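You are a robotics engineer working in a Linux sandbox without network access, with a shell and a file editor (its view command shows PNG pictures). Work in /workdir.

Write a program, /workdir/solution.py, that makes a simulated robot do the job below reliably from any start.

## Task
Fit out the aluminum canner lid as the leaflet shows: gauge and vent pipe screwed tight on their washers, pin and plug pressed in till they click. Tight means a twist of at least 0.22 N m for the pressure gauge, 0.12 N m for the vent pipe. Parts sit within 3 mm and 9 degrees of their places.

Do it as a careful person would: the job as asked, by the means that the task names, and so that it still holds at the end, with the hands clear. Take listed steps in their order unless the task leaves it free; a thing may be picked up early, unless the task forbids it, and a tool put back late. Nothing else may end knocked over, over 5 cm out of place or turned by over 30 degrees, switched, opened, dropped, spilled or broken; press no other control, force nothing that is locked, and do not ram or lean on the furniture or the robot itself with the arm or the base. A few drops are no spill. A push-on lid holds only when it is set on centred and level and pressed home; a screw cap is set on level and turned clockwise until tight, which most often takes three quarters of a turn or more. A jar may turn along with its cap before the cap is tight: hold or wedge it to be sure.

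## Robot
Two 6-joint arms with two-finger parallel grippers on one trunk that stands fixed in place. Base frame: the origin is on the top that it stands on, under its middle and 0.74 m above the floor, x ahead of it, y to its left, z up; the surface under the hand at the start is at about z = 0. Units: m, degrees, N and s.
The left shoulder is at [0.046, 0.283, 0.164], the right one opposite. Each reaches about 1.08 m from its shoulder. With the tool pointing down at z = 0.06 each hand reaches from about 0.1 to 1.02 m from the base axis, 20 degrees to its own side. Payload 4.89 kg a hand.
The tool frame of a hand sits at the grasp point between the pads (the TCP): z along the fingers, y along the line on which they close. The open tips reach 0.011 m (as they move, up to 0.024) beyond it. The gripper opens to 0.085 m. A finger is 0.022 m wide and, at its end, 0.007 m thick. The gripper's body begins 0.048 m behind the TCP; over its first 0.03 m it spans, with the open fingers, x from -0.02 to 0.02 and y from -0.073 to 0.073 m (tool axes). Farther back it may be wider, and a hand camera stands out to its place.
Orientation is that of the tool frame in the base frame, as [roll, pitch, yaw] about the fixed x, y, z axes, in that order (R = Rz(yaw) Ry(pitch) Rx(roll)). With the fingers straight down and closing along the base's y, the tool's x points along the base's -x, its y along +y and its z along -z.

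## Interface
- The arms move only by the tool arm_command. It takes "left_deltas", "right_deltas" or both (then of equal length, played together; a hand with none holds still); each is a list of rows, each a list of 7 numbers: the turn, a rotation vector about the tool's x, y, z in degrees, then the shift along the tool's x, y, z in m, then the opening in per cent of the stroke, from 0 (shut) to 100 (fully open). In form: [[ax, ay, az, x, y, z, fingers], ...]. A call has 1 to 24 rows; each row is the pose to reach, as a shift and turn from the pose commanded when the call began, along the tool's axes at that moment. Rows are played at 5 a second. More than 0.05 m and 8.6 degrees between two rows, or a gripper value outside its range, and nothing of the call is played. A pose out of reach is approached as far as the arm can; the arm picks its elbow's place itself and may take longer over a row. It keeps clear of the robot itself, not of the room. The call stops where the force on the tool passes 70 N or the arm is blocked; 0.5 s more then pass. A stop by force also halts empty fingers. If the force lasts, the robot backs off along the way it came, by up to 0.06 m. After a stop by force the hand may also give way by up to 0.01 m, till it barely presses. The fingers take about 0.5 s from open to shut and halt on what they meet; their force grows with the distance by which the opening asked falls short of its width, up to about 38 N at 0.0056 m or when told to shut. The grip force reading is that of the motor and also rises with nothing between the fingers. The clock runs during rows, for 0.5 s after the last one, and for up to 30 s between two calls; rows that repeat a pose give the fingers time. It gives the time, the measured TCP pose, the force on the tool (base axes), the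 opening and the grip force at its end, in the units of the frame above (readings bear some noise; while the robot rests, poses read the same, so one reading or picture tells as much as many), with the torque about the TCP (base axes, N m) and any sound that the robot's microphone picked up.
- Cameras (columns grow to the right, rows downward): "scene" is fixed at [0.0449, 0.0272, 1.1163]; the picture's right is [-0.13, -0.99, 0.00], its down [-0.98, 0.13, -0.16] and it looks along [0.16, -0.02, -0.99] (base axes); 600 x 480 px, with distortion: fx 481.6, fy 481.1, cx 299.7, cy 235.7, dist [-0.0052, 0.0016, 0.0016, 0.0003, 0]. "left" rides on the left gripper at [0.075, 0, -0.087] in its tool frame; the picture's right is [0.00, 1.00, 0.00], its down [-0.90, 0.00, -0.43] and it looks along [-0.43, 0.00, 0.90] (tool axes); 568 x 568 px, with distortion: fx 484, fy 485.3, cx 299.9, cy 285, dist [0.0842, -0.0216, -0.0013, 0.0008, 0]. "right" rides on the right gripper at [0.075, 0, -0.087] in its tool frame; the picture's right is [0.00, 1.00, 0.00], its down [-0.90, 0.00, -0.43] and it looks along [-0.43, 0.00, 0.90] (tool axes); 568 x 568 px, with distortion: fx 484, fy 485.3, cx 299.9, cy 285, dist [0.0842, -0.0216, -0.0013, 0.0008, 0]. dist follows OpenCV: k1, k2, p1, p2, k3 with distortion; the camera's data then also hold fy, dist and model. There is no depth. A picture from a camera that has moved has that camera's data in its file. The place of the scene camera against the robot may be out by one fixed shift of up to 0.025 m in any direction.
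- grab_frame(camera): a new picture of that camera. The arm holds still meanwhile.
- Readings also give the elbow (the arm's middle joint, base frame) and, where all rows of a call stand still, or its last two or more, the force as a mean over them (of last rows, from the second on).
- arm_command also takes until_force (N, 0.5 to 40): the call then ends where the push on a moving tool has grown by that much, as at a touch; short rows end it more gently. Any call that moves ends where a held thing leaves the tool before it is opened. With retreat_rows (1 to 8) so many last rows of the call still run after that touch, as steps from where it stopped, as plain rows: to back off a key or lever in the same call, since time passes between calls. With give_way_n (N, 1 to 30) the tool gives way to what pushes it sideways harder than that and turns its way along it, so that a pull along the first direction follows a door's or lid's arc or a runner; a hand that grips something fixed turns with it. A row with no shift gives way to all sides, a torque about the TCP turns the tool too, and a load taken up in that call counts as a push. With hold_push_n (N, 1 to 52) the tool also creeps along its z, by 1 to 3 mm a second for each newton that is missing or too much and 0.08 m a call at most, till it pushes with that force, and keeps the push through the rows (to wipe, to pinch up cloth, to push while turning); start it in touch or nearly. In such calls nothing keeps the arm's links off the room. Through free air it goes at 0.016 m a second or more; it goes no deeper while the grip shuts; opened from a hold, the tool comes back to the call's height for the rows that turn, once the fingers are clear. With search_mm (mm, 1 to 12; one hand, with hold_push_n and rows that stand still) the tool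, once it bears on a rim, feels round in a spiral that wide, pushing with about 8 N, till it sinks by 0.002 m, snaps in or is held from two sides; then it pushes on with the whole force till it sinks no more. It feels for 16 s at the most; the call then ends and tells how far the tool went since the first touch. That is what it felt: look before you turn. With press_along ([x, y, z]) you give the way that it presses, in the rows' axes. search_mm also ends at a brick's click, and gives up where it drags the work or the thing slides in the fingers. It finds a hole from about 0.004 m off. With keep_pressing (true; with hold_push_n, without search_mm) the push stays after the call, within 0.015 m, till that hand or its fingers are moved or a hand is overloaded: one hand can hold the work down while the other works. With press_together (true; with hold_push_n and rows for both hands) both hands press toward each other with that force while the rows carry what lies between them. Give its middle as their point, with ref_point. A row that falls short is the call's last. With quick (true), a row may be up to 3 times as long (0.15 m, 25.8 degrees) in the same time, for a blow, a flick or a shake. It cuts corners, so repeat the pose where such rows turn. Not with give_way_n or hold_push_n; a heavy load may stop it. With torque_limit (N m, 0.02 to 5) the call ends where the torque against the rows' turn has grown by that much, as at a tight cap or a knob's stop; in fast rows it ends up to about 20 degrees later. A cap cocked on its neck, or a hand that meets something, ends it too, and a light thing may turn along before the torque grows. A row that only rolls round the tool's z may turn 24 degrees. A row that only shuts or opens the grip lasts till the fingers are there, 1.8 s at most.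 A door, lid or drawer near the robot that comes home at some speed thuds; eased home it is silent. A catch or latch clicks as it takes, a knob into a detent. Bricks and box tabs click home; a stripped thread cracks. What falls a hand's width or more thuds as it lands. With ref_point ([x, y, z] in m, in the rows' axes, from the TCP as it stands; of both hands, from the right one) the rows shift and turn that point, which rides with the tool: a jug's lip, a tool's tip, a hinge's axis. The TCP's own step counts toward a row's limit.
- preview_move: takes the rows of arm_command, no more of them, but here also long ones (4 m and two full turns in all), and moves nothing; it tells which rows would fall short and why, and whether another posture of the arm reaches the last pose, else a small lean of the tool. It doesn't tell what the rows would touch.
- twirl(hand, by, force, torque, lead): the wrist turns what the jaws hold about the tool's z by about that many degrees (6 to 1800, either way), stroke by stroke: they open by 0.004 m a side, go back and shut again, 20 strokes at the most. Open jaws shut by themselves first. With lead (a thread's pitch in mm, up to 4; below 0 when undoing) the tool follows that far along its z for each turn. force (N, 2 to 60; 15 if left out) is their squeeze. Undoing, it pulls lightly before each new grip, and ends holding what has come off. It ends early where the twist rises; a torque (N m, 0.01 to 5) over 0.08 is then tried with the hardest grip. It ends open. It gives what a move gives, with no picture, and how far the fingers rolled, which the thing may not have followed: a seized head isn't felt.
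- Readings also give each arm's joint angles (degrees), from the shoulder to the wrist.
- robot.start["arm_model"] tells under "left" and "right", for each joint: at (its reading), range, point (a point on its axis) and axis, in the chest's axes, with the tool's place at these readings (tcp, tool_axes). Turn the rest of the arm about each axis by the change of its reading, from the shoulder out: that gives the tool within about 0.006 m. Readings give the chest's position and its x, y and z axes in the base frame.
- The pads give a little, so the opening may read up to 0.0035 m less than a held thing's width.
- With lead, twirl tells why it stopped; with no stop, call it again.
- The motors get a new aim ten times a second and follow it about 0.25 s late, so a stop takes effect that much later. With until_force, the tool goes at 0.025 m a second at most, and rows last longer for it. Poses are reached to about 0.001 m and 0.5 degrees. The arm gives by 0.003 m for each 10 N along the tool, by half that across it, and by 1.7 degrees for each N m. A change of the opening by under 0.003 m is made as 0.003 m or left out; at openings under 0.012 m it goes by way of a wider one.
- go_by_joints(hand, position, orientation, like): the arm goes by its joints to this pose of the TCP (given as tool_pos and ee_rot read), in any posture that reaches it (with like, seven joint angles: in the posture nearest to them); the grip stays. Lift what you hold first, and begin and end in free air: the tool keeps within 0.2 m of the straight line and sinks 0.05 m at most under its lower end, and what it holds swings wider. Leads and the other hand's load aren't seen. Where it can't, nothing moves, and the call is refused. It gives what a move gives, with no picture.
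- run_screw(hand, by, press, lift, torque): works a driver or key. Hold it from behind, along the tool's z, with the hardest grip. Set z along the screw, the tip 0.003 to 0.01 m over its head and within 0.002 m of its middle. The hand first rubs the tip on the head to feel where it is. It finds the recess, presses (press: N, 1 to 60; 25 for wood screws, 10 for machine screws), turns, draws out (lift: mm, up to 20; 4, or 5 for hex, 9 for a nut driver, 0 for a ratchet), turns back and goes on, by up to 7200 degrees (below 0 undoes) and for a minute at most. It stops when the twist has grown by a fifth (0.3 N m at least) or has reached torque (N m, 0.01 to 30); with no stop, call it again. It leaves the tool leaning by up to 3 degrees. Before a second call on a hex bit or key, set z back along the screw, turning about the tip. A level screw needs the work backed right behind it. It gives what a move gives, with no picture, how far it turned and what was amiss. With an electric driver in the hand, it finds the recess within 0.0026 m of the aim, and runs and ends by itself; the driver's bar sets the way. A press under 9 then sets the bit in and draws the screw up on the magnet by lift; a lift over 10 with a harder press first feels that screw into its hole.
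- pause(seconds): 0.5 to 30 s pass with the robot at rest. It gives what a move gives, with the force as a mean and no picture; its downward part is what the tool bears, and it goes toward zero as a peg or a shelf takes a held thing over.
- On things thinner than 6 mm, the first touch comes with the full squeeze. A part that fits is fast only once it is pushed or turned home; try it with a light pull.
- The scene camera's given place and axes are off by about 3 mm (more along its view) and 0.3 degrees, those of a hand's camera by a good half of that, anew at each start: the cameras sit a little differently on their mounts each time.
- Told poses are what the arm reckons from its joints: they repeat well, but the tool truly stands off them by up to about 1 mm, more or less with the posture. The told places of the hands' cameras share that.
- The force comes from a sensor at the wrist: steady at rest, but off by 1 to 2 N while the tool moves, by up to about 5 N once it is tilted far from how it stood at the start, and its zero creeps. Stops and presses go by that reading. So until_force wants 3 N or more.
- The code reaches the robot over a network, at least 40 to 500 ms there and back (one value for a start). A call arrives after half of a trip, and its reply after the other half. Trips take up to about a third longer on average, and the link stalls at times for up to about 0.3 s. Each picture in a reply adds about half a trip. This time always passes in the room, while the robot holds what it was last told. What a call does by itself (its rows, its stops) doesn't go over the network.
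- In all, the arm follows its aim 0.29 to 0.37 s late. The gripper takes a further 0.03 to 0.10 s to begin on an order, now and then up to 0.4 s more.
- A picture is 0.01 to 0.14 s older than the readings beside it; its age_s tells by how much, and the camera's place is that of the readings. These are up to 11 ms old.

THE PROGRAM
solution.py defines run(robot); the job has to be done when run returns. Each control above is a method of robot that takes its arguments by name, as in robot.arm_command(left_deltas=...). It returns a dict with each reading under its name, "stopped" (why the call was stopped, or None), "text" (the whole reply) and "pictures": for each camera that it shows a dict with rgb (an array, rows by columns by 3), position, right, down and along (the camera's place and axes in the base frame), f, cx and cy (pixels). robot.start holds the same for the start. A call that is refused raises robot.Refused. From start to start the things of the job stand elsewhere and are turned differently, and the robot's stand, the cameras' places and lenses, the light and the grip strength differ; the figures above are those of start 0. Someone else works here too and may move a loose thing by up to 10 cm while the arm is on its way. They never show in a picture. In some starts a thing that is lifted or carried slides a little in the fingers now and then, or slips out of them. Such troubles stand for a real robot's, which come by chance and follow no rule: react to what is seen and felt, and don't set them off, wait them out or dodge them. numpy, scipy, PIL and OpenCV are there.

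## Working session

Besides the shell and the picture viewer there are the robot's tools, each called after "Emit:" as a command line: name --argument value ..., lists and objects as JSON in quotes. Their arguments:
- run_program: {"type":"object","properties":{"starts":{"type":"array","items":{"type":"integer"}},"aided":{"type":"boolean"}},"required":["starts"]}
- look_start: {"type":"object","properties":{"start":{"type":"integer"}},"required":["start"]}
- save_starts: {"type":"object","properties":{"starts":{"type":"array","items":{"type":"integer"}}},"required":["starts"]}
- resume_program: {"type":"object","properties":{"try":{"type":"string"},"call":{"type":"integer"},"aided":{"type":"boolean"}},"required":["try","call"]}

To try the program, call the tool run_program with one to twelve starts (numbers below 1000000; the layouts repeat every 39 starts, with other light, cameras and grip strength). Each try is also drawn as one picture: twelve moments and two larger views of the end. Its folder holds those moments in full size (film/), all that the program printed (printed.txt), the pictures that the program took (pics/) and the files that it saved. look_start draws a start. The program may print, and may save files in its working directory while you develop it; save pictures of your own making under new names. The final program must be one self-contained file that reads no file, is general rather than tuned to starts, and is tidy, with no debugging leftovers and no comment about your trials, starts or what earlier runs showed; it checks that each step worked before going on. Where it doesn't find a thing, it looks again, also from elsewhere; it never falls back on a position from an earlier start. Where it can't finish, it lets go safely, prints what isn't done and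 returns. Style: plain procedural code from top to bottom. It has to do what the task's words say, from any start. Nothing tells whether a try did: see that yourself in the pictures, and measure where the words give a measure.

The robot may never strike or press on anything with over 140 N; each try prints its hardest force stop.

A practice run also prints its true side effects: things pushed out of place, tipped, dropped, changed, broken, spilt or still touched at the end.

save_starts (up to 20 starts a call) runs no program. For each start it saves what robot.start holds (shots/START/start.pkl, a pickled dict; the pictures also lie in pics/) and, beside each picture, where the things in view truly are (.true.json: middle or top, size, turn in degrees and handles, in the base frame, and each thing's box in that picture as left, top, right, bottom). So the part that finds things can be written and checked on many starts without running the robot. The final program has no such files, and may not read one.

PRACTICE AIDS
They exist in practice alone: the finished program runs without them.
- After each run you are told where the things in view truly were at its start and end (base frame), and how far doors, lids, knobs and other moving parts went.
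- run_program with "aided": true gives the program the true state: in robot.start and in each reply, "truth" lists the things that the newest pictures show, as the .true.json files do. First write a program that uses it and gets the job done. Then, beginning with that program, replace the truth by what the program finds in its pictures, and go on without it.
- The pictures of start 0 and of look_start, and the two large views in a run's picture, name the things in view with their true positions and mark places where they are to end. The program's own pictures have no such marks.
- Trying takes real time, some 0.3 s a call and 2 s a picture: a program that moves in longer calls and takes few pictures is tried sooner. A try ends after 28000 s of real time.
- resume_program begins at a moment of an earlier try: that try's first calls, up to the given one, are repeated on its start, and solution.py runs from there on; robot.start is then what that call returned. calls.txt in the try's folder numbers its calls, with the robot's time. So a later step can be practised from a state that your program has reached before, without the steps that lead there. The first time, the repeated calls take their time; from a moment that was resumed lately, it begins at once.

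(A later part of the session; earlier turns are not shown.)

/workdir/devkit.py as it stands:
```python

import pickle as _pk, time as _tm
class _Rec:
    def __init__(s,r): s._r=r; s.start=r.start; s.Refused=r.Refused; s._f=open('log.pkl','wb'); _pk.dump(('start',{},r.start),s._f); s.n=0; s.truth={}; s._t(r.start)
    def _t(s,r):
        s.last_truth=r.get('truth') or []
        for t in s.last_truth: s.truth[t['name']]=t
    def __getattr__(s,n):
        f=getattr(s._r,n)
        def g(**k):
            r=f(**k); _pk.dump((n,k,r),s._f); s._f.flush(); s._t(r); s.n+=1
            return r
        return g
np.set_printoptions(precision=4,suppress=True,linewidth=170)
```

```bash
cd /workdir && ls && wc -l src/*.py x0.py x1.py devkit.py && cat mk.sh && cat src/a_head.py src/b_kin.py src/c_clear.py
```

```text
crop.py
data.py
devkit.py
e1.py
e2.py
e3.py
e4.py
e4b.py
e5.py
e6.py
last.sh
lg.py
lib0.py
logs.py
mini.py
mk.sh
mock.py
mont.py
off.py
pic.py
pics
runs
shots
solution.py
src
st1.py
start0
t1.py
t10.py
t11.py
t12.py
t13.py
t14.py
t15.py
t2.py
t3.py
t4.py
t5.py
t6.py
t7.py
t8.py
t9.py
tab.py
tab.txt
v
x0.py
x1.py
   66 src/a_head.py
   65 src/b_kin.py
   98 src/c_clear.py
  153 src/d_move.py
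   61 src/e_see.py
   75 src/f_lid.py
  219 src/g_fit.py
  149 src/h_world.py
  165 src/i_look.py
  264 src/j_hands.py
   64 x0.py
   22 x1.py
   14 devkit.py
 1415 total
#!/bin/bash
# mk.sh script [rundir call]
cd /workdir; cat src/*.py devkit.py x0.py > solution.py
if [ -n "$2" ]; then echo "STATE='$(base64 -w0 $2/state_$3.pkl)'; N0=$3" >> solution.py; fi
cat $1 >> solution.py
"""Fits out the canner lid in the leaflet's order: plug and pin, washers, vent pipe, gauge, regulator, rings.

Lengths are in metres and angles in degrees. A pose is a pair of a position and a rotation matrix.
"""
import functools
import itertools

import cv2
import numpy as np
from scipy.optimize import least_squares, minimize
from scipy.spatial.transform import Rotation

MM = 0.001
HANDS = ("left", "right")
UP = np.array([0.0, 0.0, 1.0])
cell = {}


# ---------------------------------------------------------------- geometry

def turn(axis, angle):
    """The rotation by an angle about the axis 'x', 'y' or 'z'."""
    return Rotation.from_euler(axis, angle, degrees=True).as_matrix()


def tool_axes(yaw, lean=0.0):
    """Fingers down, the hand camera facing the heading yaw; a positive lean tips the fingers that way."""
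    return turn("z", yaw) @ turn("y", 180 - lean)


def heading(vector):
    return float(np.degrees(np.arctan2(vector[1], vector[0])))


def direction(yaw):
    return np.array([np.cos(np.radians(yaw)), np.sin(np.radians(yaw)), 0.0])


def wrap(angle, period=360.0):
    return (angle + period / 2) % period - period / 2


def angle_between(a, b):
    return float(np.degrees(np.arccos(np.clip(a @ b / norm(a) / norm(b), -1, 1))))


def norm(vector):
    return float(np.linalg.norm(vector))


def compose(outer, inner):
    return outer[0] + outer[1] @ inner[0], outer[1] @ inner[1]


def invert(pose):
    return -pose[1].T @ pose[0], pose[1].T


def shifted(pose, shift):
    return pose[0] + shift, pose[1]


def place(pose, points):
    """Points given in a pose's own axes, in the outer frame."""
    return np.asarray(points) @ pose[1].T + pose[0]


# ---------------------------------------------------------------- the arms

UPPER_ARM, FOREARM, ARM_OFFSET, WRIST, HAND_LENGTH = 0.425, 0.392, 0.134, 0.100, 0.242
CAMERA_PLACE = np.array([0.075, 0.0, -0.0875])
CAMERA_AXES = np.array([[0.0, -0.9027, -0.4303], [1.0, 0.0, 0.0], [0.0, -0.4303, 0.9027]])
STROKE = 0.085


def read_arms(start):
    """Takes each arm's shoulder axis and joint ranges from the robot's own model."""
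    cell["base"], cell["range"] = {}, {}
    for hand in HANDS:
        model = start["arm_model"][hand]
        cell["base"][hand] = np.array(start["chest position"]) + model["point"][0]
        cell["range"][hand] = np.delete(np.array(model["range"]), 2, axis=0)


def mirror(hand):
    """The right arm is the left one's mirror image."""
    return np.array([1.0, 1.0 if hand == "left" else -1.0, 1.0])


def forward(hand, joints):
    """For rows of six joint angles: the TCP, the tool's axes and the points that the links run through."""
    q = np.radians(np.atleast_2d(joints)).T[..., None]
    ahead = np.cos(q[0]) * [1, 0, 0] - np.sin(q[0]) * [0, 1, 0]
    aside = np.cross(UP, ahead)
    pitch = q[1] + q[2] - q[3]
    elbow = UPPER_ARM * (np.sin(q[1]) * ahead + np.cos(q[1]) * UP)
    wrist = elbow + FOREARM * (np.sin(q[1] + q[2]) * ahead + np.cos(q[1] + q[2]) * UP)
    link = np.cos(pitch) * ahead - np.sin(pitch) * UP
    z = np.sin(q[4]) * np.cross(aside, link) - np.cos(q[4]) * aside
    x = -np.cos(q[5]) * link + np.sin(q[5]) * np.cross(z, link)
    knee = wrist - ARM_OFFSET * aside
    last = knee + WRIST * link
    points = [0 * ahead - 0.14 * UP, 0 * ahead, -0.145 * aside, elbow - 0.145 * aside, elbow, wrist, knee, last,
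              last + 0.12 * z, last + HAND_LENGTH * z]
    flip = mirror(hand)
    points = np.stack(points, axis=1) * flip + cell["base"][hand]
    axes = np.stack([x, np.cross(z, x), z], axis=2) * flip[:, None] * flip
    return points[:, -1], axes, points[:, :-1]


def inverse(hand, positions, axes):
    """Joint angles with the elbow up for rows of poses; NaN where a pose is out of reach."""
    flip = mirror(hand)
    axes = np.reshape(axes, (-1, 3, 3)) * flip[:, None] * flip
    x, z = axes[:, :, 0], axes[:, :, 2]
    last = (np.reshape(positions, (-1, 3)) - cell["base"][hand]) * flip - HAND_LENGTH * z
    with np.errstate(invalid="ignore"):
        pan = -np.arctan2(last[:, 1], last[:, 0]) - np.arcsin(ARM_OFFSET / np.hypot(last[:, 0], last[:, 1]))
        ahead = np.stack([np.cos(pan), -np.sin(pan), 0 * pan], axis=1)
        pitch = np.arctan2(-np.sum(z * ahead, axis=1), -z[:, 2])
        swing = np.arccos(-np.sum(z * np.cross(UP, ahead), axis=1))
        link = np.cos(pitch)[:, None] * ahead - np.sin(pitch)[:, None] * UP
        wrist = last - WRIST * link
        out, high = np.sum(wrist * ahead, axis=1), wrist[:, 2]
        bend = np.arccos((out ** 2 + high ** 2 - UPPER_ARM ** 2 - FOREARM ** 2) / (2 * UPPER_ARM * FOREARM))
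    lift = np.arctan2(out, high) - np.arctan2(FOREARM * np.sin(bend), UPPER_ARM + FOREARM * np.cos(bend))
    roll = np.arctan2(np.sum(x * np.cross(z, link), axis=1), -np.sum(x * link, axis=1))
    joints = np.degrees(np.stack([pan, lift, bend, lift + bend - pitch, swing, roll], axis=1))
    joints[:, 0] = wrap(joints[:, 0])
    return joints


# ---------------------------------------------------------------- clearance

# For each link between two of forward()'s points: its radius and how many balls stand for it.
LINKS = [(0.066, 3), (0.068, 4), (0.056, 9), (0.068, 4), (0.046, 9), (0.056, 4), (0.054, 3), (0.043, 4)]
SELF_GAP = 0.026


def tip_reach(width):
    """How far the finger tips reach beyond the TCP at an opening."""
    return np.sqrt(0.05715 ** 2 - (width / 2 - 0.0054) ** 2) - 0.0328


def hand_balls(width):
    """Balls (x, y, z, radius) that fill the gripper and its camera, in the tool's axes."""
    tip, half = tip_reach(width), width / 2
    balls = [(0, 0, -0.068, 0.022), (0, 0, -0.108, 0.039), (0.078, 0, -0.092, 0.025), (0.045, 0, -0.112, 0.018)]
    for side in (-1, 1):
        balls += [(x, side * (half + 0.0035), tip - back, 0.0035)
                  for x in (-0.0075, 0, 0.0075) for back in (0.0035, 0.011, 0.019, 0.027)]
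        balls += [(x, side * (half + out), tip - back, radius)
                  for x in (-0.005, 0.005) for out, back, radius in ((0.009, 0.041, 0.010), (0.016, 0.056, 0.014))]
        balls += [(0, side * 0.028, -0.068, 0.021), (0, side * 0.052, -0.068, 0.021), (0, side * 0.042, -0.092, 0.022)]
    return np.array(balls)


def arm_balls(hand, joints, width, load=None):
    """Centres and radii of balls that fill an arm and its load, and the link that each belongs to."""
    tcp, axes, points = forward(hand, joints)
    centres, radii, links = [], [], []
    for i, (radius, count) in enumerate(LINKS):
        share = np.linspace(0, 1, count)[None, :, None]
        centres.append(points[:, i:i + 1] * (1 - share) + points[:, i + 1:i + 2] * share)
        radii += [radius] * count
        links += [i] * count
    own = hand_balls(width) if load is None else np.vstack([hand_balls(width), load])
    centres.append(tcp[:, None] + np.einsum("nij,kj->nki", axes, own[:, :3]))
    return np.concatenate(centres, axis=1), np.r_[radii, own[:, 3]], np.r_[links, [len(LINKS)] * len(own)]


def box(pose, *size):
    return pose, np.array(size) / 2


def cylinder(pose, radius, height):
    return pose, np.array([radius, height / 2])


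def distance_to(solid, points):
    """Signed distance from points to a box or a cylinder."""
    (centre, axes), half = solid
    local = (points - centre) @ axes
    if len(half) == 2:
        local = np.stack([np.hypot(local[..., 0], local[..., 1]), local[..., 2]], axis=-1)
    beyond = np.abs(local) - half
    return np.linalg.norm(np.maximum(beyond, 0), axis=-1) + np.minimum(beyond.max(axis=-1), 0)


def trunk_solids():
    """The robot's foot, its bracket and the mast that leans back from it."""
    upright = np.eye(3)
    return [cylinder((np.array([0, 0, 0.045]), upright), 0.05, 0.09),
            box((np.array([-0.022, 0, 0.095]), upright), 0.19, 0.054, 0.02),
            cylinder((np.array([-0.109, 0, 0.59]), turn("y", -12.2)), 0.02, 1.0)]


def clearance(hand, joints, width, solids, load=None, as_it_stands=False):
    """For rows of joint angles: the gap between the arm and the solids, the robot itself and the table.

    The other arm counts as parked, unless it is to be taken as it stands.
    """
    joints = np.atleast_2d(joints)
    low, high = cell["range"][hand].T
    possible = np.all((joints > low + 1.5) & (joints < high - 1.5), axis=1)
    possible &= (np.abs(joints[:, 2] - 90) < 68) & (np.abs(joints[:, 4] - 90) < 72)
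    gaps = np.full(len(joints), -1.0)
    if not possible.any():
        return gaps
    centres, radii, links = arm_balls(hand, joints[possible], width, load)
    bulky = (links > 1) & (radii > 0.015)
    gap = (centres[:, bulky, 2] - radii[bulky]).min(axis=1)
    moving, padded = links > 1, radii + 0.005 * (radii > 0.008)
    for solid in solids + trunk_solids():
        gap = np.minimum(gap, (distance_to(solid, centres[:, moving]) - padded[moving]).min(axis=1))
    other = HANDS[hand == "left"]
    other_centres, other_radii, other_links = arm_balls(other, joints_of(other) if as_it_stands else PARKED, STROKE)
    big = other_radii > 0.012
    pairs = [(links > 1, other_centres[:, big], other_radii[big] + SELF_GAP),
             (links > 5, centres[:, links < 3], radii[links < 3] + SELF_GAP),
             (links > 7, centres[:, links == 4], radii[links == 4])]
    for mine, theirs, their_radii in pairs:
        own = centres[:, mine]
        squared = (own ** 2).sum(2)[:, :, None] + (theirs ** 2).sum(2)[:, None] - 2 * own @ theirs.transpose(0, 2, 1)
        apart = np.sqrt(np.maximum(squared, 0)) - radii[mine][:, None] - their_radii
        gap = np.minimum(gap, apart.min(axis=(1, 2)))
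    gaps[possible] = gap
    return gaps
```

```bash
cd /workdir && cat src/d_move.py src/e_see.py src/f_lid.py
```

```text
# ---------------------------------------------------------------- moving

PARKED = np.array([-155.0, 0.0, 100.0, 100.0, 90.0, -60.0])
RAISED = np.array([0.0, -15.0, 95.0, 80.0, 90.0, 0.0])


class Setback(Exception):
    """A step did not go as meant; the caller looks again and retries."""


def joints_of(hand):
    return np.delete(np.array(cell["now"][hand + "_joint angles"], float), 2)


def width_of(hand):
    return float(cell["now"][hand + "_grip_width"])


def force_on(hand):
    return np.array(cell["now"][hand + "_ft_force"], float)


def pose_of(hand):
    axes = Rotation.from_euler("xyz", cell["now"][hand + "_ee_rot"], degrees=True).as_matrix()
    return np.array(cell["now"][hand + "_tool_pos"], float), axes


def call(control, **arguments):
    """Runs one of the robot's moving controls and keeps its readings."""
    try:
        cell["now"] = getattr(cell["robot"], control)(**arguments)
    except cell["robot"].Refused as refusal:
        raise Setback(f"{control} was refused: {refusal}") from None
    return cell["now"]


def play(hand, poses, **options):
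    """Sends the TCP through poses, a row each; returns the last reply. Rows count from the pose last aimed at."""
    for first in range(0, len(poses), 24):
        rows, aim = [], invert(cell["aim"][hand])
        for pose in poses[first:first + 24]:
            shift, axes = compose(aim, pose)
            row = np.r_[Rotation.from_matrix(axes).as_rotvec(degrees=True), shift, cell["opening"][hand] / STROKE * 100]
            rows.append(row.tolist())
        reply = call("arm_command", **{hand + "_deltas": rows}, **options)
        short = reply["stopped"] or "out of reach" in reply["text"]
        cell["aim"][hand] = pose_of(hand) if short else pose
        if short:
            break
    return reply


def between(start, end, shares):
    """Poses on the straight way from one pose to another."""
    swing = Rotation.from_matrix(start[1].T @ end[1]).as_rotvec()
    return [(start[0] + s * (end[0] - start[0]), start[1] @ Rotation.from_rotvec(s * swing).as_matrix()) for s in shares]


def glide(hand, pose, step=0.015, **options):
    """Moves the TCP in a straight line, by one step a row."""
    here = cell["aim"][hand]
    swing = np.degrees(Rotation.from_matrix(here[1].T @ pose[1]).magnitude())
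    count = int(max(norm(pose[0] - here[0]) / step, swing / 6)) + 1
    return play(hand, between(here, pose, np.arange(1, count + 1) / count), **options)


def settle(hand, pose, step=0.015):
    """Glides to a pose in free air, and learns from where the tool comes to stand."""
    reply = glide(hand, pose, step)
    cell["aim"][hand] = between(cell["aim"][hand], pose_of(hand), [0.6])[0]
    return reply


def grip(hand, opening):
    """Asks the fingers for an opening and returns the width that they reach."""
    cell["opening"][hand] = float(np.clip(opening, 0, STROKE))
    play(hand, [cell["aim"][hand]] * 2)
    return width_of(hand)


def route(hand, goal):
    """Joint angles to pass on a free way to the goal: as low as is safe, or else by way of other postures."""
    start, width, load = joints_of(hand), width_of(hand), load_balls(hand)
    solids, ends = known_solids(), forward(hand, [start, goal])
    clutter = box((np.array([0.4, 0, 0]), np.eye(3)), 1.4, 2.0, 2 * clutter_height())
    berth = [(pose, half + 0.04) for pose, half in leaflet_solids()]
    # Each set of solids is kept at a distance that grows, by its slope, from what the ends of the way allow.
    rules = [(things, clearance(hand, [start, goal], width, things, load, True), slope)
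             for things, slope in ((berth, 0.3), ([clutter], 0.5), (solids, 0.1))]

    def free(a, b):
        joints = np.linspace(a, b, int(np.abs(a - b).max() / 2) + 4)
        away = np.linalg.norm(forward(hand, joints)[0][:, None] - ends[0], axis=2)
        return all(np.all(clearance(hand, joints, width, things, load, True)
                          >= np.minimum(0.012, (gaps - 1.5 * MM + slope * away).min(axis=1))) for things, gaps, slope in rules)

    def lifted(end, height):
        position = np.r_[ends[0][end, :2], max(height, ends[0][end, 2])]
        return inverse(hand, position, ends[1][end])[0]

    if free(start, goal):
        return [goal]
    heights = (0.09, 0.12, 0.16, 0.21, 0.28, 0.36)
    outs, ins = ([q for q in (lifted(end, height) for height in heights) if np.isfinite(q).all()] for end in (0, 1))
    outs = [start] + [q for q in outs if np.abs(q - start).max() > 0.5 and free(start, q)]
    ins = [goal] + [q for q in ins if np.abs(q - goal).max() > 0.5 and free(q, goal)]
    for i, j in sorted(itertools.product(range(len(outs)), range(len(ins))), key=sum)[1:]:
        if free(outs[i], ins[j]):
            return [outs[i], ins[j], goal]
    chance = np.random.default_rng(0)
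    for attempt in range(150):
        a, b = outs[-1 - attempt % 2 * chance.integers(len(outs))], ins[-1 - attempt % 2 * chance.integers(len(ins))]
        stops = [np.r_[q[0], RAISED[1:5], q[5]] + chance.normal(size=6) * [25, 15, 15, 20, 15, 50] * min(attempt / 30, 1)
                 for q in (a, b)]
        if free(a, stops[0]) and free(stops[1], b) and free(*stops):
            return [a, *stops, b, goal]
    raise Setback(f"no free way for the {hand} arm")


def travel_to_joints(hand, goal):
    """Follows a free route in rows that start and end gently."""
    corners = [joints_of(hand)] + route(hand, goal)
    joints = np.vstack([np.linspace(a, b, 60) for a, b in zip(corners, corners[1:])])
    tcp, axes, _ = forward(hand, joints)
    swing = np.degrees(Rotation.from_matrix(axes[:-1].transpose(0, 2, 1) @ axes[1:]).magnitude())
    rows = np.max([np.linalg.norm(np.diff(tcp, axis=0), axis=1) / 0.04, swing / 7.5,
                   np.abs(np.diff(joints, axis=0)).max(axis=1) / 8], axis=0)
    if load_balls(hand) is not None:
        rows = rows * 1.4
    rows = np.r_[0, np.cumsum(rows + 1e-9)]
    marks = np.linspace(0, rows[-1], int(rows[-1]) + 2)
    marks = np.r_[marks[1] / 2, marks[1:-1], marks[-1] - marks[1] / 2, marks[-1], marks[-1]]
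    tcp, axes, _ = forward(hand, np.stack([np.interp(marks, rows, column) for column in joints.T], axis=1))
    reply = play(hand, list(zip(tcp, axes)))
    if reply["stopped"] or norm(pose_of(hand)[0] - tcp[-1]) > 0.006:
        raise Setback(f"the {hand} arm did not get there: {reply['stopped'] or 'it fell short'}")
    cell["aim"][hand] = between(cell["aim"][hand], pose_of(hand), [0.6])[0]


def park(hand):
    if np.abs(joints_of(hand) - PARKED).max() > 5:
        travel_to_joints(hand, PARKED)


def travel(hand, pose):
    """Parks the other arm and brings this one to a pose."""
    park(HANDS[hand == "left"])
    goal = inverse(hand, *pose)[0]
    if not np.isfinite(goal).all():
        raise Setback(f"a pose is out of the {hand} arm's reach")
    travel_to_joints(hand, goal)



# ---------------------------------------------------------------- pictures

def snap(hand):
    """A picture from a hand's camera at rest, with what is needed to measure in it."""
    picture = cell["robot"].grab_frame(camera=hand)["pictures"][hand]
    cell["last view"] = make_view(hand, picture)
    return cell["last view"]


def make_view(hand, picture):
    matrix = np.array([[picture["f"], 0, picture["cx"]], [0, picture.get("fy", picture["f"]), picture["cy"]], [0, 0, 1]])
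    dist = np.array(picture.get("dist", np.zeros(5)), float)
    rgb = cv2.undistort(np.asarray(picture["rgb"], np.float32), matrix, dist)
    return {"hand": hand, "rgb": rgb, "matrix": matrix, "tool": pose_of(hand), "width": width_of(hand)}


def camera_of(view):
    return compose(view["tool"], cell["mount"][view["hand"]])


def project(view, points, camera=None):
    """Pixels of points given in the base frame."""
    pixels = place(invert(camera or camera_of(view)), points) @ view["matrix"].T
    return pixels[..., :2] / np.maximum(pixels[..., 2:], 1e-3)


def overhead(view, image, centre, half, pitch):
    """An image of the view as it lies on the level plane through centre: columns along x, rows along y."""
    count = int(round(half / pitch))
    steps = np.arange(-count, count + 1) * pitch
    grid = np.stack([*np.meshgrid(steps, steps), np.zeros((len(steps),) * 2)], axis=2) + centre
    return cv2.remap(image, project(view, grid).astype(np.float32), None, cv2.INTER_LINEAR)


def disc(diameter):
    return cv2.getStructuringElement(cv2.MORPH_ELLIPSE, (int(diameter) | 1,) * 2)


def dark_spots(view, centre, half, pitch=0.4 * MM):
    """Middles and diameters of the round dark holes in a lighter surface that lies level with centre."""
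    grey = overhead(view, view["rgb"].mean(axis=2), centre, half, pitch)
    size = int(0.017 / pitch) | 1
    around = cv2.morphologyEx(cv2.GaussianBlur(grey, (0, 0), 1), cv2.MORPH_CLOSE, np.ones((size, size)))
    darkness = 1 - grey / (around + 1)
    cores = cv2.morphologyEx(np.uint8((darkness > 0.5) & (around > 70)), cv2.MORPH_OPEN, disc(0.005 / pitch))
    count, labels, stats, _ = cv2.connectedComponentsWithStats(cores)
    spots = []
    for label in range(1, count):
        left, top, wide, high, _ = stats[label]
        window = np.s_[max(top - 4, 0):top + high + 4, max(left - 4, 0):left + wide + 4]
        core = np.uint8(labels[window] == label)
        depth = np.median(darkness[window][core > 0])
        weight = np.clip((darkness[window] / depth - 0.3) / 0.4, 0, 1) * cv2.dilate(core, disc(5))
        moments = cv2.moments(weight)
        low, up = np.linalg.eigvalsh([[moments["mu20"], moments["mu11"]], [moments["mu11"], moments["mu02"]]])
        if low > 0.6 * up:
            middle = np.array([moments["m10"], moments["m01"]]) / moments["m00"] + [window[1].start, window[0].start]
            spots.append((centre + np.r_[(middle - len(grey) // 2) * pitch, 0], 2 * np.sqrt(moments["m00"] / np.pi) * pitch))
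    return spots


# ---------------------------------------------------------------- the lid and the blocks

# The lid's holes, by the part that goes in: x, y, z on the lid, and the diameter.
LID_HOLES = {"pin": (-74, -4, 29.5, 8.5), "plug": (74, -4, 29.5, 12.5), "gauge": (0, 42, 29.5, 10.4), "vent": (0, -48, 29.5, 10.4)}


def level_pose(x, y, yaw):
    return np.array([x, y, 0.0]), turn("z", yaw)


def align(own, seen):
    """The level pose that brings points of a thing nearest to where they were seen."""
    own, seen = (np.asarray(points)[:, :2] @ [1, 1j] for points in (own, seen))
    swing = np.vdot(own - own.mean(), seen - seen.mean())
    origin = seen.mean() - own.mean() * swing / abs(swing)
    return level_pose(origin.real, origin.imag, np.angle(swing, deg=True))


def match_pattern(pattern, candidates, slack):
    """The pose that puts most points of a pattern on one of their candidates, and those candidates."""
    best, best_score = (None, {}), 0
    for a, b in itertools.combinations(pattern, 2):
        for seen in itertools.product(candidates[a], candidates[b]):
            if abs(norm(seen[0][:2] - seen[1][:2]) - norm(pattern[a][:2] - pattern[b][:2])) > 2 * slack:
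                continue
            pose, found, score = align([pattern[a], pattern[b]], seen), {}, 0
            for name, points in candidates.items():
                misses = [norm((point - place(pose, pattern[name]))[:2]) for point in points]
                if misses and min(misses) < slack:
                    found[name], score = points[np.argmin(misses)], score + 1 - 0.5 * min(misses) / slack
            if score > best_score:
                best, best_score = (align([pattern[name] for name in found], list(found.values())), found), score
    return best


def see_lid(view, near, half):
    """The lid's pose and its holes as a view shows them; no pose with fewer than three holes."""
    pattern = {name: np.array(hole[:3]) * MM for name, hole in LID_HOLES.items()}
    spots = dark_spots(view, np.r_[near[:2], 0.0295], half)
    candidates = {name: [point for point, size in spots if abs(size / MM - hole[3]) < 1.2] for name, hole in LID_HOLES.items()}
    pose, found = match_pattern(pattern, candidates, 0.003)
    return (pose, found) if len(found) > 2 else (None, {})


def fit_mount(hand, views, lid):
    """Where a camera sits on its hand, from the lid's holes in views all round; also the error left, in pixels."""
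    sights = [(view, LID_HOLES[name][:3], project(view, point)) for view in views
              for name, point in see_lid(view, lid[0], 0.12)[1].items()]

    def mount(x):
        return CAMERA_PLACE + x[:3] * MM, CAMERA_AXES @ Rotation.from_rotvec(x[3:6], degrees=True).as_matrix()

    def errors(x):
        pose = level_pose(x[6] * MM, x[7] * MM, x[8])
        misses = [project(view, place(pose, np.array(hole) * MM), compose(view["tool"], mount(x))) - pixel
                  for view, hole, pixel in sights]
        return np.r_[np.ravel(misses), x[:3] * 0.1, x[3:6]]

    fit = least_squares(errors, np.r_[np.zeros(6), lid[0][:2] / MM, heading(lid[1][:, 0])], loss="soft_l1")
    if cell.get('verbose'): print('mount',hand,len(sights),fit.x,np.sqrt(np.mean(fit.fun[:-6] ** 2)))
    return mount(fit.x), level_pose(fit.x[6] * MM, fit.x[7] * MM, fit.x[8]), np.sqrt(np.mean(fit.fun[:-6] ** 2))


def calibrate(hand):
    """Rolls the wrist over the lid at two heights to measure the camera's place."""
    views, lid = [], cell["lid"]
    for height, rolls in ((0.22, (135, 45, -45, -135)), (0.125, (-135, -45, 45, 135))):
        joints = inverse(hand, lid[0] + height * UP, tool_axes(0))[0]
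        for roll in rolls:
            park(HANDS[hand == "left"])
            travel_to_joints(hand, np.r_[joints[:5], roll])
            views.append(snap(hand))
    cell["mount"][hand], cell["lid"], error = fit_mount(hand, views, lid)
```

```bash
cd /workdir && cat src/g_fit.py src/h_world.py
```

```text
# ---------------------------------------------------------------- shapes

def lathe(material, *outline):
    """A convex round piece from (height, radius) pairs in mm: material, points and the surface normals there."""
    outline = np.array([(outline[0][0], 0), *outline, (outline[-1][0], 0)]) * MM
    spokes = np.array([direction(angle) for angle in range(0, 360, 15)])
    points, normals = [], []
    for a, b in zip(outline, outline[1:]):
        rise, spread = (b - a) / norm(b - a)
        points += [a[0] * UP + a[1] * spokes, b[0] * UP + b[1] * spokes]
        normals += [rise * spokes - spread * UP] * 2
    return material, np.vstack(points), np.vstack(normals)


def cuboid(material, xs, ys, zs):
    return material, np.array(list(itertools.product(xs, ys, zs))) * MM, None


def moved(piece, pose):
    return piece[0], place(pose, piece[1]), None if piece[2] is None else piece[2] @ pose[1].T


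def annulus(material, inner, outer, height):
    return [lathe(material, (0, outer), (height, outer)), lathe("gap", (0, inner)), lathe("gap", (height, inner))]


# Each part stands along its z, with z = 0 at the face that it is seated on.
DIAL = moved(lathe("steel", (-11.5, 26), (-10, 27), (10, 27), (11.5, 26)), (0.043 * UP, turn("x", 90)))
THREAD = lathe("gold", (-11, 4), (-10, 4.8), (0, 4.8))
SHEET = (np.array([0.0, 0.0, 0.133]), turn("y", -54))
SHAPES = {
    "pin": [lathe("steel", (-13, 3), (-10, 4), (0, 4)), lathe("gold", (0, 8.5), (11, 8.5), (12, 7.5))],
    "plug": [lathe("black", (-9, 4.5), (-5.5, 6), (0, 6)), lathe("black", (0, 11), (8, 11), (11, 6))],
    "vent": [THREAD, lathe("gold", (0, 9.3), (11, 9.3)), lathe("steel", (11, 3.25), (36, 3.25), (38, 2.5))],
    "gauge": [THREAD, lathe("gold", (0, 11.7), (11, 11.7)), lathe("gold", (11, 6), (17, 6)), DIAL],
    "regulator": [lathe("steel", (0, 19), (4, 19)), lathe("steel", (4, 9.75), (27, 9.75), (31, 8.25)),
                  lathe("black", (31, 8.25), (45, 8.25), (47, 6))],
    "ring": annulus("steel", 10.5, 20, 10),
    "red washer": annulus("red", 5.75, 13, 3),
    "blue washer": annulus("blue", 5.75, 10, 3),
    "block": [cuboid("wood", (-85, 85), (-30, 30), (0, 18))],
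    "bar": [cuboid("wood", (-5, 5), (-26, 26), (0, 8))],
    "leaflet": [moved(cuboid("neutral", (-164, -90), (-210, 210), (0,)), SHEET),
                moved(cuboid("paper", (-90, -40), (-240, 240), (0,)), SHEET)],
}
# The tilts at which a thing comes to rest, each with the headings worth trying.
ALL_ROUND, HALF_ROUND = range(0, 360, 20), range(0, 180, 15)
RESTS = {
    "pin": {90: ALL_ROUND, 180: [0]}, "plug": {0: [0], 180: [0], 90: ALL_ROUND}, "vent": {90: ALL_ROUND, 0: [0]},
    "gauge": {90: ALL_ROUND, 0: HALF_ROUND}, "regulator": {0: [0], 103: ALL_ROUND}, "ring": {0: [0]},
    "red washer": {0: [0]}, "blue washer": {0: [0]}, "block": {0: HALF_ROUND}, "leaflet": {0: range(-30, 31, 6)},
}


@functools.lru_cache(None)
def points_of(kind):
    return np.vstack([piece[1] for piece in SHAPES[kind]])


@functools.lru_cache(None)
def middle_of(kind):
    points = points_of(kind)
    return (points.min(axis=0) + points.max(axis=0)) / 2


@functools.lru_cache(None)
def span_of(kind):
    return np.linalg.norm(points_of(kind) - middle_of(kind), axis=1).max()


def resting(kind, spot, yaw, tilt):
    """The pose of a thing that rests on a spot, its middle straight above it. Upright on a block, it stands in a hole."""
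    axes = turn("z", yaw) @ turn("x", tilt)
    position = spot - axes @ middle_of(kind)
    position[2] = spot[2] - (0 if tilt == 0 and spot[2] == BLOCK_TOP else (points_of(kind) @ axes[2]).min())
    return position, axes


# ---------------------------------------------------------------- fitting shapes to pictures

def ramp(values, no, yes):
    return np.clip((values - no) / (yes - no) * 2 - 1, -1, 1)


def fill_hull(image, pixels, value):
    if len(pixels) > 2:
        cv2.fillConvexPoly(image, cv2.convexHull(np.int32(np.clip(pixels, -1e4, 1e4) * 16)), value, shift=4)


def table_tint(views):
    """The logarithmic colour of the table, which fills most of these views."""
    colours = np.log(np.vstack([view["rgb"][20:330:4, 20:-20:4].reshape(-1, 3) for view in views]) + 4)
    return np.median(colours - colours[:, 1:2], axis=0)


def hidden_in(view):
    """Marks the pixels that show the fingers or the picture's empty margin."""
    hidden = cv2.dilate(np.uint8(view["rgb"].max(axis=2) == 0), disc(5))
    tip, half = tip_reach(view["width"]) / MM, view["width"] / 2 / MM
    for side in (-1, 1):
        pad = cuboid(None, (-11.5, 11.5), (half, half + 8.5), (tip + 0.5, tip - 40))[1]
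        link = np.vstack([cuboid(None, (-8, 8), (half + 5, half + 13), (tip - 5,))[1],
                          cuboid(None, (-20, 20), (half + 5, half + 50), (tip - 40, -48))[1]])
        for points in (pad, link):
            fill_hull(hidden, project(view, place(view["tool"], points * [1, side, 1])), 1)
    return hidden


def colour_maps(view):
    """For each material, how much every pixel looks like it: from -1 to 1, and 0 where the view is hidden."""
    if "maps" not in view:
        colours = np.log(cv2.GaussianBlur(view["rgb"], (0, 0), 0.8) + 4) - cell["tint"][view["hand"]]
        red, blue, light = colours[..., 0] - colours[..., 1], colours[..., 2] - colours[..., 1], colours.mean(axis=2)
        shown = np.float32(1 - hidden_in(view))
        table = (np.abs(red) < 0.08) & (np.abs(blue) < 0.12) & (shown > 0)
        light -= np.median(light[table]) if table.sum() > 500 else np.median(light) - 0.75
        neutral = np.minimum(ramp(red, -0.07, -0.19), ramp(blue, -0.15, 0.0))
        maps = {"neutral": neutral, "steel": np.minimum(neutral, ramp(light, -0.5, -0.1)),
                "black": np.minimum(neutral, ramp(light, 0.3, -0.1)), "gold": ramp(blue, -0.45, -0.8),
                "wood": np.minimum(ramp(blue, -0.1, -0.3), ramp(blue, -0.9, -0.7)),
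                "red": np.minimum(ramp(red, 0.2, 0.6), ramp(blue, -0.6, -0.3)),
                "blue": ramp(blue - red, 0.55, 0.95)}
        view["maps"] = {material: np.float32(values * shown) for material, values in maps.items()}
    return view["maps"]


def window(view, kind, centre, half, pitch, ignore=()):
    """The overhead colour maps round a point, for the materials of one kind of thing."""
    materials = {piece[0] for piece in SHAPES[kind]} & set(colour_maps(view)) - set(ignore)
    return {"eye": camera_of(view)[0], "centre": centre, "pitch": pitch,
            "maps": {material: overhead(view, view["maps"][material], centre, half, pitch) for material in sorted(materials)}}


def regions(sight, kind, pose, size):
    """For each material, where a thing would show it in a window, and the margin round it, which would not.

    Bare steel counts only where it mirrors the room; elsewhere it takes the colour of what is beneath.
    """
    names, eye, plane = list(sight["maps"]), sight["eye"], sight["centre"]
    labels, outlines = np.zeros((size, size), np.uint8), np.zeros((len(names), size, size), np.uint8)
    eye_height = place(invert(pose), eye)[2]
    for material, points, normals in sorted(SHAPES[kind], key=lambda piece: -abs(piece[1][:, 2].mean() - eye_height)):
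        rays = place(pose, points) - eye
        pixels = (eye + rays * (plane[2] - eye[2]) / np.minimum(rays[:, 2:], -MM) - plane)[:, :2] / sight["pitch"] + size // 2
        fill_hull(labels, pixels, 0 if material == "gap" else 255)
        if material in names:
            fill_hull(outlines[names.index(material)], pixels, 1)
            if material == "steel":
                normals = normals @ pose[1].T
                facing = -np.sum(rays * normals, axis=1)
                pixels = pixels[(facing > 0) & (rays[:, 2] + 2 * facing * normals[:, 2] > 0.25 * rays[:, 2])]
            fill_hull(labels, pixels, names.index(material) + 1)
    reach = np.ones((2 * max(2, int(0.1 * span_of(kind) / sight["pitch"])) + 1,) * 2, np.uint8)
    outside = np.uint8(labels == 0)
    return [(sight["maps"][name], np.uint8(labels == i + 1), cv2.dilate(outlines[i], reach) & outside)
            for i, name in enumerate(names)]


def likeness(sights, kind, pose):
    """How well windows agree with a thing at a pose: 1 at best, about 0 for none."""
    total = 0.0
    for sight in sights:
        parts = regions(sight, kind, pose, len(next(iter(sight["maps"].values()))))
        scores = [(cv2.mean(values, inside)[0] - cv2.mean(values, margin)[0]) / 2 for values, inside, margin in parts]
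        total += np.average(scores, weights=[cv2.countNonZero(inside) ** 0.3 + 1e-6 for _, inside, _ in parts])
    return float(total / len(sights))


def refine(views, kind, pose, motions, stiffness=0.0, ignore=(), fineness=70):
    """The best likeness near a pose and the pose that has it.

    Each motion is a row of a shift in mm and a turn about the thing's middle in degrees, in the base frame.
    """
    middle, span = place(pose, middle_of(kind)), span_of(kind)
    sights = [window(view, kind, middle, 2 * span, span / fineness, ignore) for view in views]

    def stepped(x):
        motion = x @ motions
        swing = Rotation.from_rotvec(motion[3:], degrees=True).as_matrix()
        return middle + motion[:3] * MM + swing @ (pose[0] - middle), swing @ pose[1]

    def cost(x):
        return np.sum(stiffness * x ** 2) - likeness(sights, kind, stepped(x))

    x = np.zeros(len(motions))
    for reach in (span / 0.012, span / 0.04):
        simplex = x + np.vstack([0 * x, np.eye(len(x))]) * reach
        x = minimize(cost, x, method="Nelder-Mead", options={"initial_simplex": simplex, "xatol": reach / 12, "fatol": 1}).x
    return likeness(sights, kind, stepped(x)), stepped(x)


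def level_motions(kind, pose):
    """The ways in which a resting thing can lie differently: along x, along y and, unless it stands round, in heading."""
    motions = np.eye(6)[[0, 1, 5]] * [1, 1, 1, 1, 1, 0.06 / span_of(kind)]
    return motions[:2] if abs(pose[1][2, 2]) > 0.99 and len(RESTS[kind].get(0, [0])) == 1 else motions


def scan(view, kind, spot, reach, ignore=()):
    """For each resting tilt, the pose within reach of a spot that a coarse search likes best, with its likeness."""
    span = span_of(kind)
    pitch, found = span / 14, []
    for tilt, yaws in RESTS[kind].items():
        centre = place(resting(kind, spot, 0, tilt), middle_of(kind))
        sight, best = window(view, kind, centre, 2 * span + reach, pitch, ignore), (0.0, None)
        if max(values.max() for values in sight["maps"].values()) < 0.3:
            continue
        for yaw in yaws:
            pose = resting(kind, spot, yaw, tilt)
            parts = regions(sight, kind, pose, 57)
            scores = [cv2.matchTemplate(values, np.float32(inside / (inside.sum() + 1) - margin / (margin.sum() + 1)), cv2.TM_CCORR)
                      for values, inside, margin in parts]
            scores = np.average(scores, axis=0, weights=[inside.sum() ** 0.3 + 1e-6 for _, inside, _ in parts]) / 2
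            _, score, _, peak = cv2.minMaxLoc(scores)
            if score > best[0]:
                best = score, shifted(pose, np.r_[(np.array(peak) - len(scores) // 2) * pitch, 0])
        found += [best] if best[1] else []
    return found


# ---------------------------------------------------------------- what stands where

LID_TOP, LID_RADIUS, BLOCK_TOP = 0.030, 0.135, 0.018
PARTS = ("plug", "pin", "blue washer", "red washer", "vent", "gauge", "regulator", "ring 1", "ring 2")
LIKELY = 0.5
# The material that gives a thing away, and the size in mm of the patch that it makes.
TELLTALES = {"pin": ("gold", 14), "plug": ("black", 20), "vent": ("gold", 16), "gauge": ("steel", 42), "ring": ("steel", 36),
             "regulator": ("black", 16), "red washer": ("red", 24), "blue washer": ("blue", 20), "block": ("wood", 80)}


def kind_of(name):
    return name.rstrip(" 12")


def middle(name, pose=None):
    return place(pose or cell["things"][name], middle_of(kind_of(name)))


def solids_of(kind, pose):
    """Boxes and cylinders that fill a thing."""
    solids = []
    for material, points, normals in SHAPES[kind]:
        size, centre = np.ptp(points, axis=0), (points.min(axis=0) + points.max(axis=0)) / 2
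        if normals is None:
            solids.append(box(compose(pose, (centre, np.eye(3))), *size))
        elif abs(size[0] - size[1]) > MM:
            solids.append(cylinder(compose(pose, (centre, turn("x", 90))), size[0] / 2, size[1]))
        elif material != "gap":
            solids.append(cylinder(compose(pose, (centre, np.eye(3))), size[0] / 2, size[2]))
    return solids


def lid_solids():
    if cell["lid"] is None:
        return []
    pose = shifted(cell["lid"], LID_TOP / 2 * UP)
    return [cylinder(pose, LID_RADIUS, LID_TOP), box(pose, 0.336, 0.08, LID_TOP)]


def leaflet_solids():
    """The leaflet with some room round it; till it has been seen, the whole back of the table."""
    if "leaflet" not in cell["things"]:
        return [box((np.array([0.7, 0, 0.135]), np.eye(3)), 0.36, 0.9, 0.27)]
    return [box(compose(compose(cell["things"]["leaflet"], SHEET), (-0.04 * UP, np.eye(3))), 0.345, 0.44, 0.11)]


def known_solids(without=()):
    """Everything on the table, but for what a hand holds, and the wall behind it."""
    solids = lid_solids() + leaflet_solids() + [box((np.array([1.32, 0, 0.5]), np.eye(3)), 1.0, 3.0, 1.0)]
    for name, pose in cell["things"].items():
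        if name not in (*without, cell["held"], "leaflet"):
            solids += solids_of(kind_of(name), pose)
    return solids


def load_balls(hand):
    """Balls that fill what a hand holds, in the tool's axes."""
    if cell["held"] is None or cell["holder"] != hand:
        return None
    balls = []
    for (centre, axes), (radius, half) in solids_of(kind_of(cell["held"]), cell["in hand"]):
        size = min(radius, half)
        steps = np.linspace(-1, 1, 5)[:, None] * (half - size) * axes[:, 2]
        rim = [axes @ direction(angle) * (radius - size) for angle in range(0, 360, 45)]
        balls += [np.r_[centre + step, size] for step in (steps if half > radius else rim)]
    return np.array(balls)


def clutter_height():
    return 0.085 if "leaflet" not in cell["things"] else max([0.05] + [
        place(pose, points_of(kind_of(name)))[:, 2].max() for name, pose in cell["things"].items()
        if name in PARTS and name not in cell["fitted"] and name != cell["held"]])


def support(point):
    """The spot under a point on which a thing would rest: on the lid, a block, a bar or the table."""
    carriers = lid_solids()[:1] + [solids_of(kind_of(name), pose)[0] for name, pose in cell["things"].items()
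                                   if kind_of(name) in ("block", "bar")]
    tops = [centre[2] + half[-1] for (centre, axes), half in carriers
            if distance_to(((centre, axes), half), np.r_[point[:2], centre[2]]) < 0]
    return np.r_[point[:2], round(max(tops, default=0.0), 4)]


def robot_solids():
    """The trunk and the feet of both arms."""
    feet = [cylinder((cell["base"][hand] * [1, 1, 0.7], np.eye(3)), 0.072, 0.23) for hand in HANDS]
    return trunk_solids() + feet


def in_line_of_sight(eye, points, solids):
    """For rows of points, whether no solid lies between them and the eye."""
    rays = eye + np.linspace(0, 1, 40)[:, None, None] * (np.atleast_2d(points) - eye)
    return np.all([distance_to(solid, rays).min(axis=0) > 0.004 for solid in solids], axis=0)


def screens():
    return robot_solids() + (leaflet_solids() if "leaflet" in cell["things"] else [])


def shown_in(view, points):
    """For rows of points, whether the view has them in plain sight."""
    pixels = project(view, np.atleast_2d(points))
    columns, rows = np.clip(pixels, 0, np.array(view["rgb"].shape[1::-1]) - 1).astype(int).T
    return (hidden_in(view)[rows, columns] == 0) & in_line_of_sight(camera_of(view)[0], points, screens())


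def unseen_on(spot):
    """Steel cannot be told from the lid."""
    return ("steel",) if spot[2] > LID_TOP - MM else ()


def blobs(view, material, size, centre, half):
    """Points near centre round which a view shows a patch of a material, about this size."""
    pitch = size / 10
    values = overhead(view, colour_maps(view)[material], centre, half + size, pitch)
    contrast = cv2.GaussianBlur(values, (0, 0), 4) - cv2.GaussianBlur(values, (0, 0), 10)
    rows, columns = np.nonzero((contrast > 0.3) & (contrast == cv2.dilate(contrast, np.ones((25, 25)))))
    order = np.argsort(-contrast[rows, columns])
    points = centre + (np.stack([columns, rows, 0 * rows], axis=1)[order] - [len(values) // 2] * np.array([1, 1, 0])) * pitch
    return points[shown_in(view, points)][:8] if len(points) else []


def sightings(views, kind, centre=np.array([0.35, 0, 0]), half=0.72, on_lid=False):
    """Likeness and pose wherever the views show something like a thing of this kind, the likeliest first."""
    material, size = TELLTALES[kind]
    rough, reach = [], 0.06 if kind == "ring" else 0.012 + 0.6 * span_of(kind)
    for view in views:
        for point in blobs(view, material, size * MM, np.r_[centre[:2], 0.02], half):
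            spot = support(point) * [1, 1, kind != "block"]
            if "washer" in kind and spot[2] == BLOCK_TOP and "bar 1" not in cell["things"]:
                spot[2] += 0.008
            on_handle = any(distance_to(solid, point) < 0 for solid in lid_solids()[1:]) and spot[2] == 0
            if not on_handle and (not unseen_on(spot) or on_lid and material != "steel"):
                rough += [(*entry, view, unseen_on(spot)) for entry in scan(view, kind, spot, reach, unseen_on(spot))]
    found = []
    for score, pose, view, ignore in sorted(rough, key=lambda entry: -entry[0]):
        if score > 0.25 and len(found) < 8 and sum(norm(middle(kind, pose) - middle(kind, other)) < 0.025 for _, other in found) < 2:
            found.append(refine([view], kind, pose, level_motions(kind, pose), ignore=ignore, fineness=35))
    return sorted(found, key=lambda entry: -entry[0])


def see_leaflet(views):
    """The leaflet's pose, from all views at once, since each shows only a piece of it."""
    rough = [entry for view in views for y in (-0.25, 0, 0.25) for entry in scan(view, "leaflet", np.array([0.6, y, 0]), 0.14)]
    motions = level_motions("leaflet", (None, np.eye(3)))
    fits = [refine(views, "leaflet", pose, motions, fineness=40) for _, pose in sorted(rough, key=lambda entry: -entry[0])[:5]]
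    return max(fits, key=lambda entry: entry[0], default=(0, None))
```

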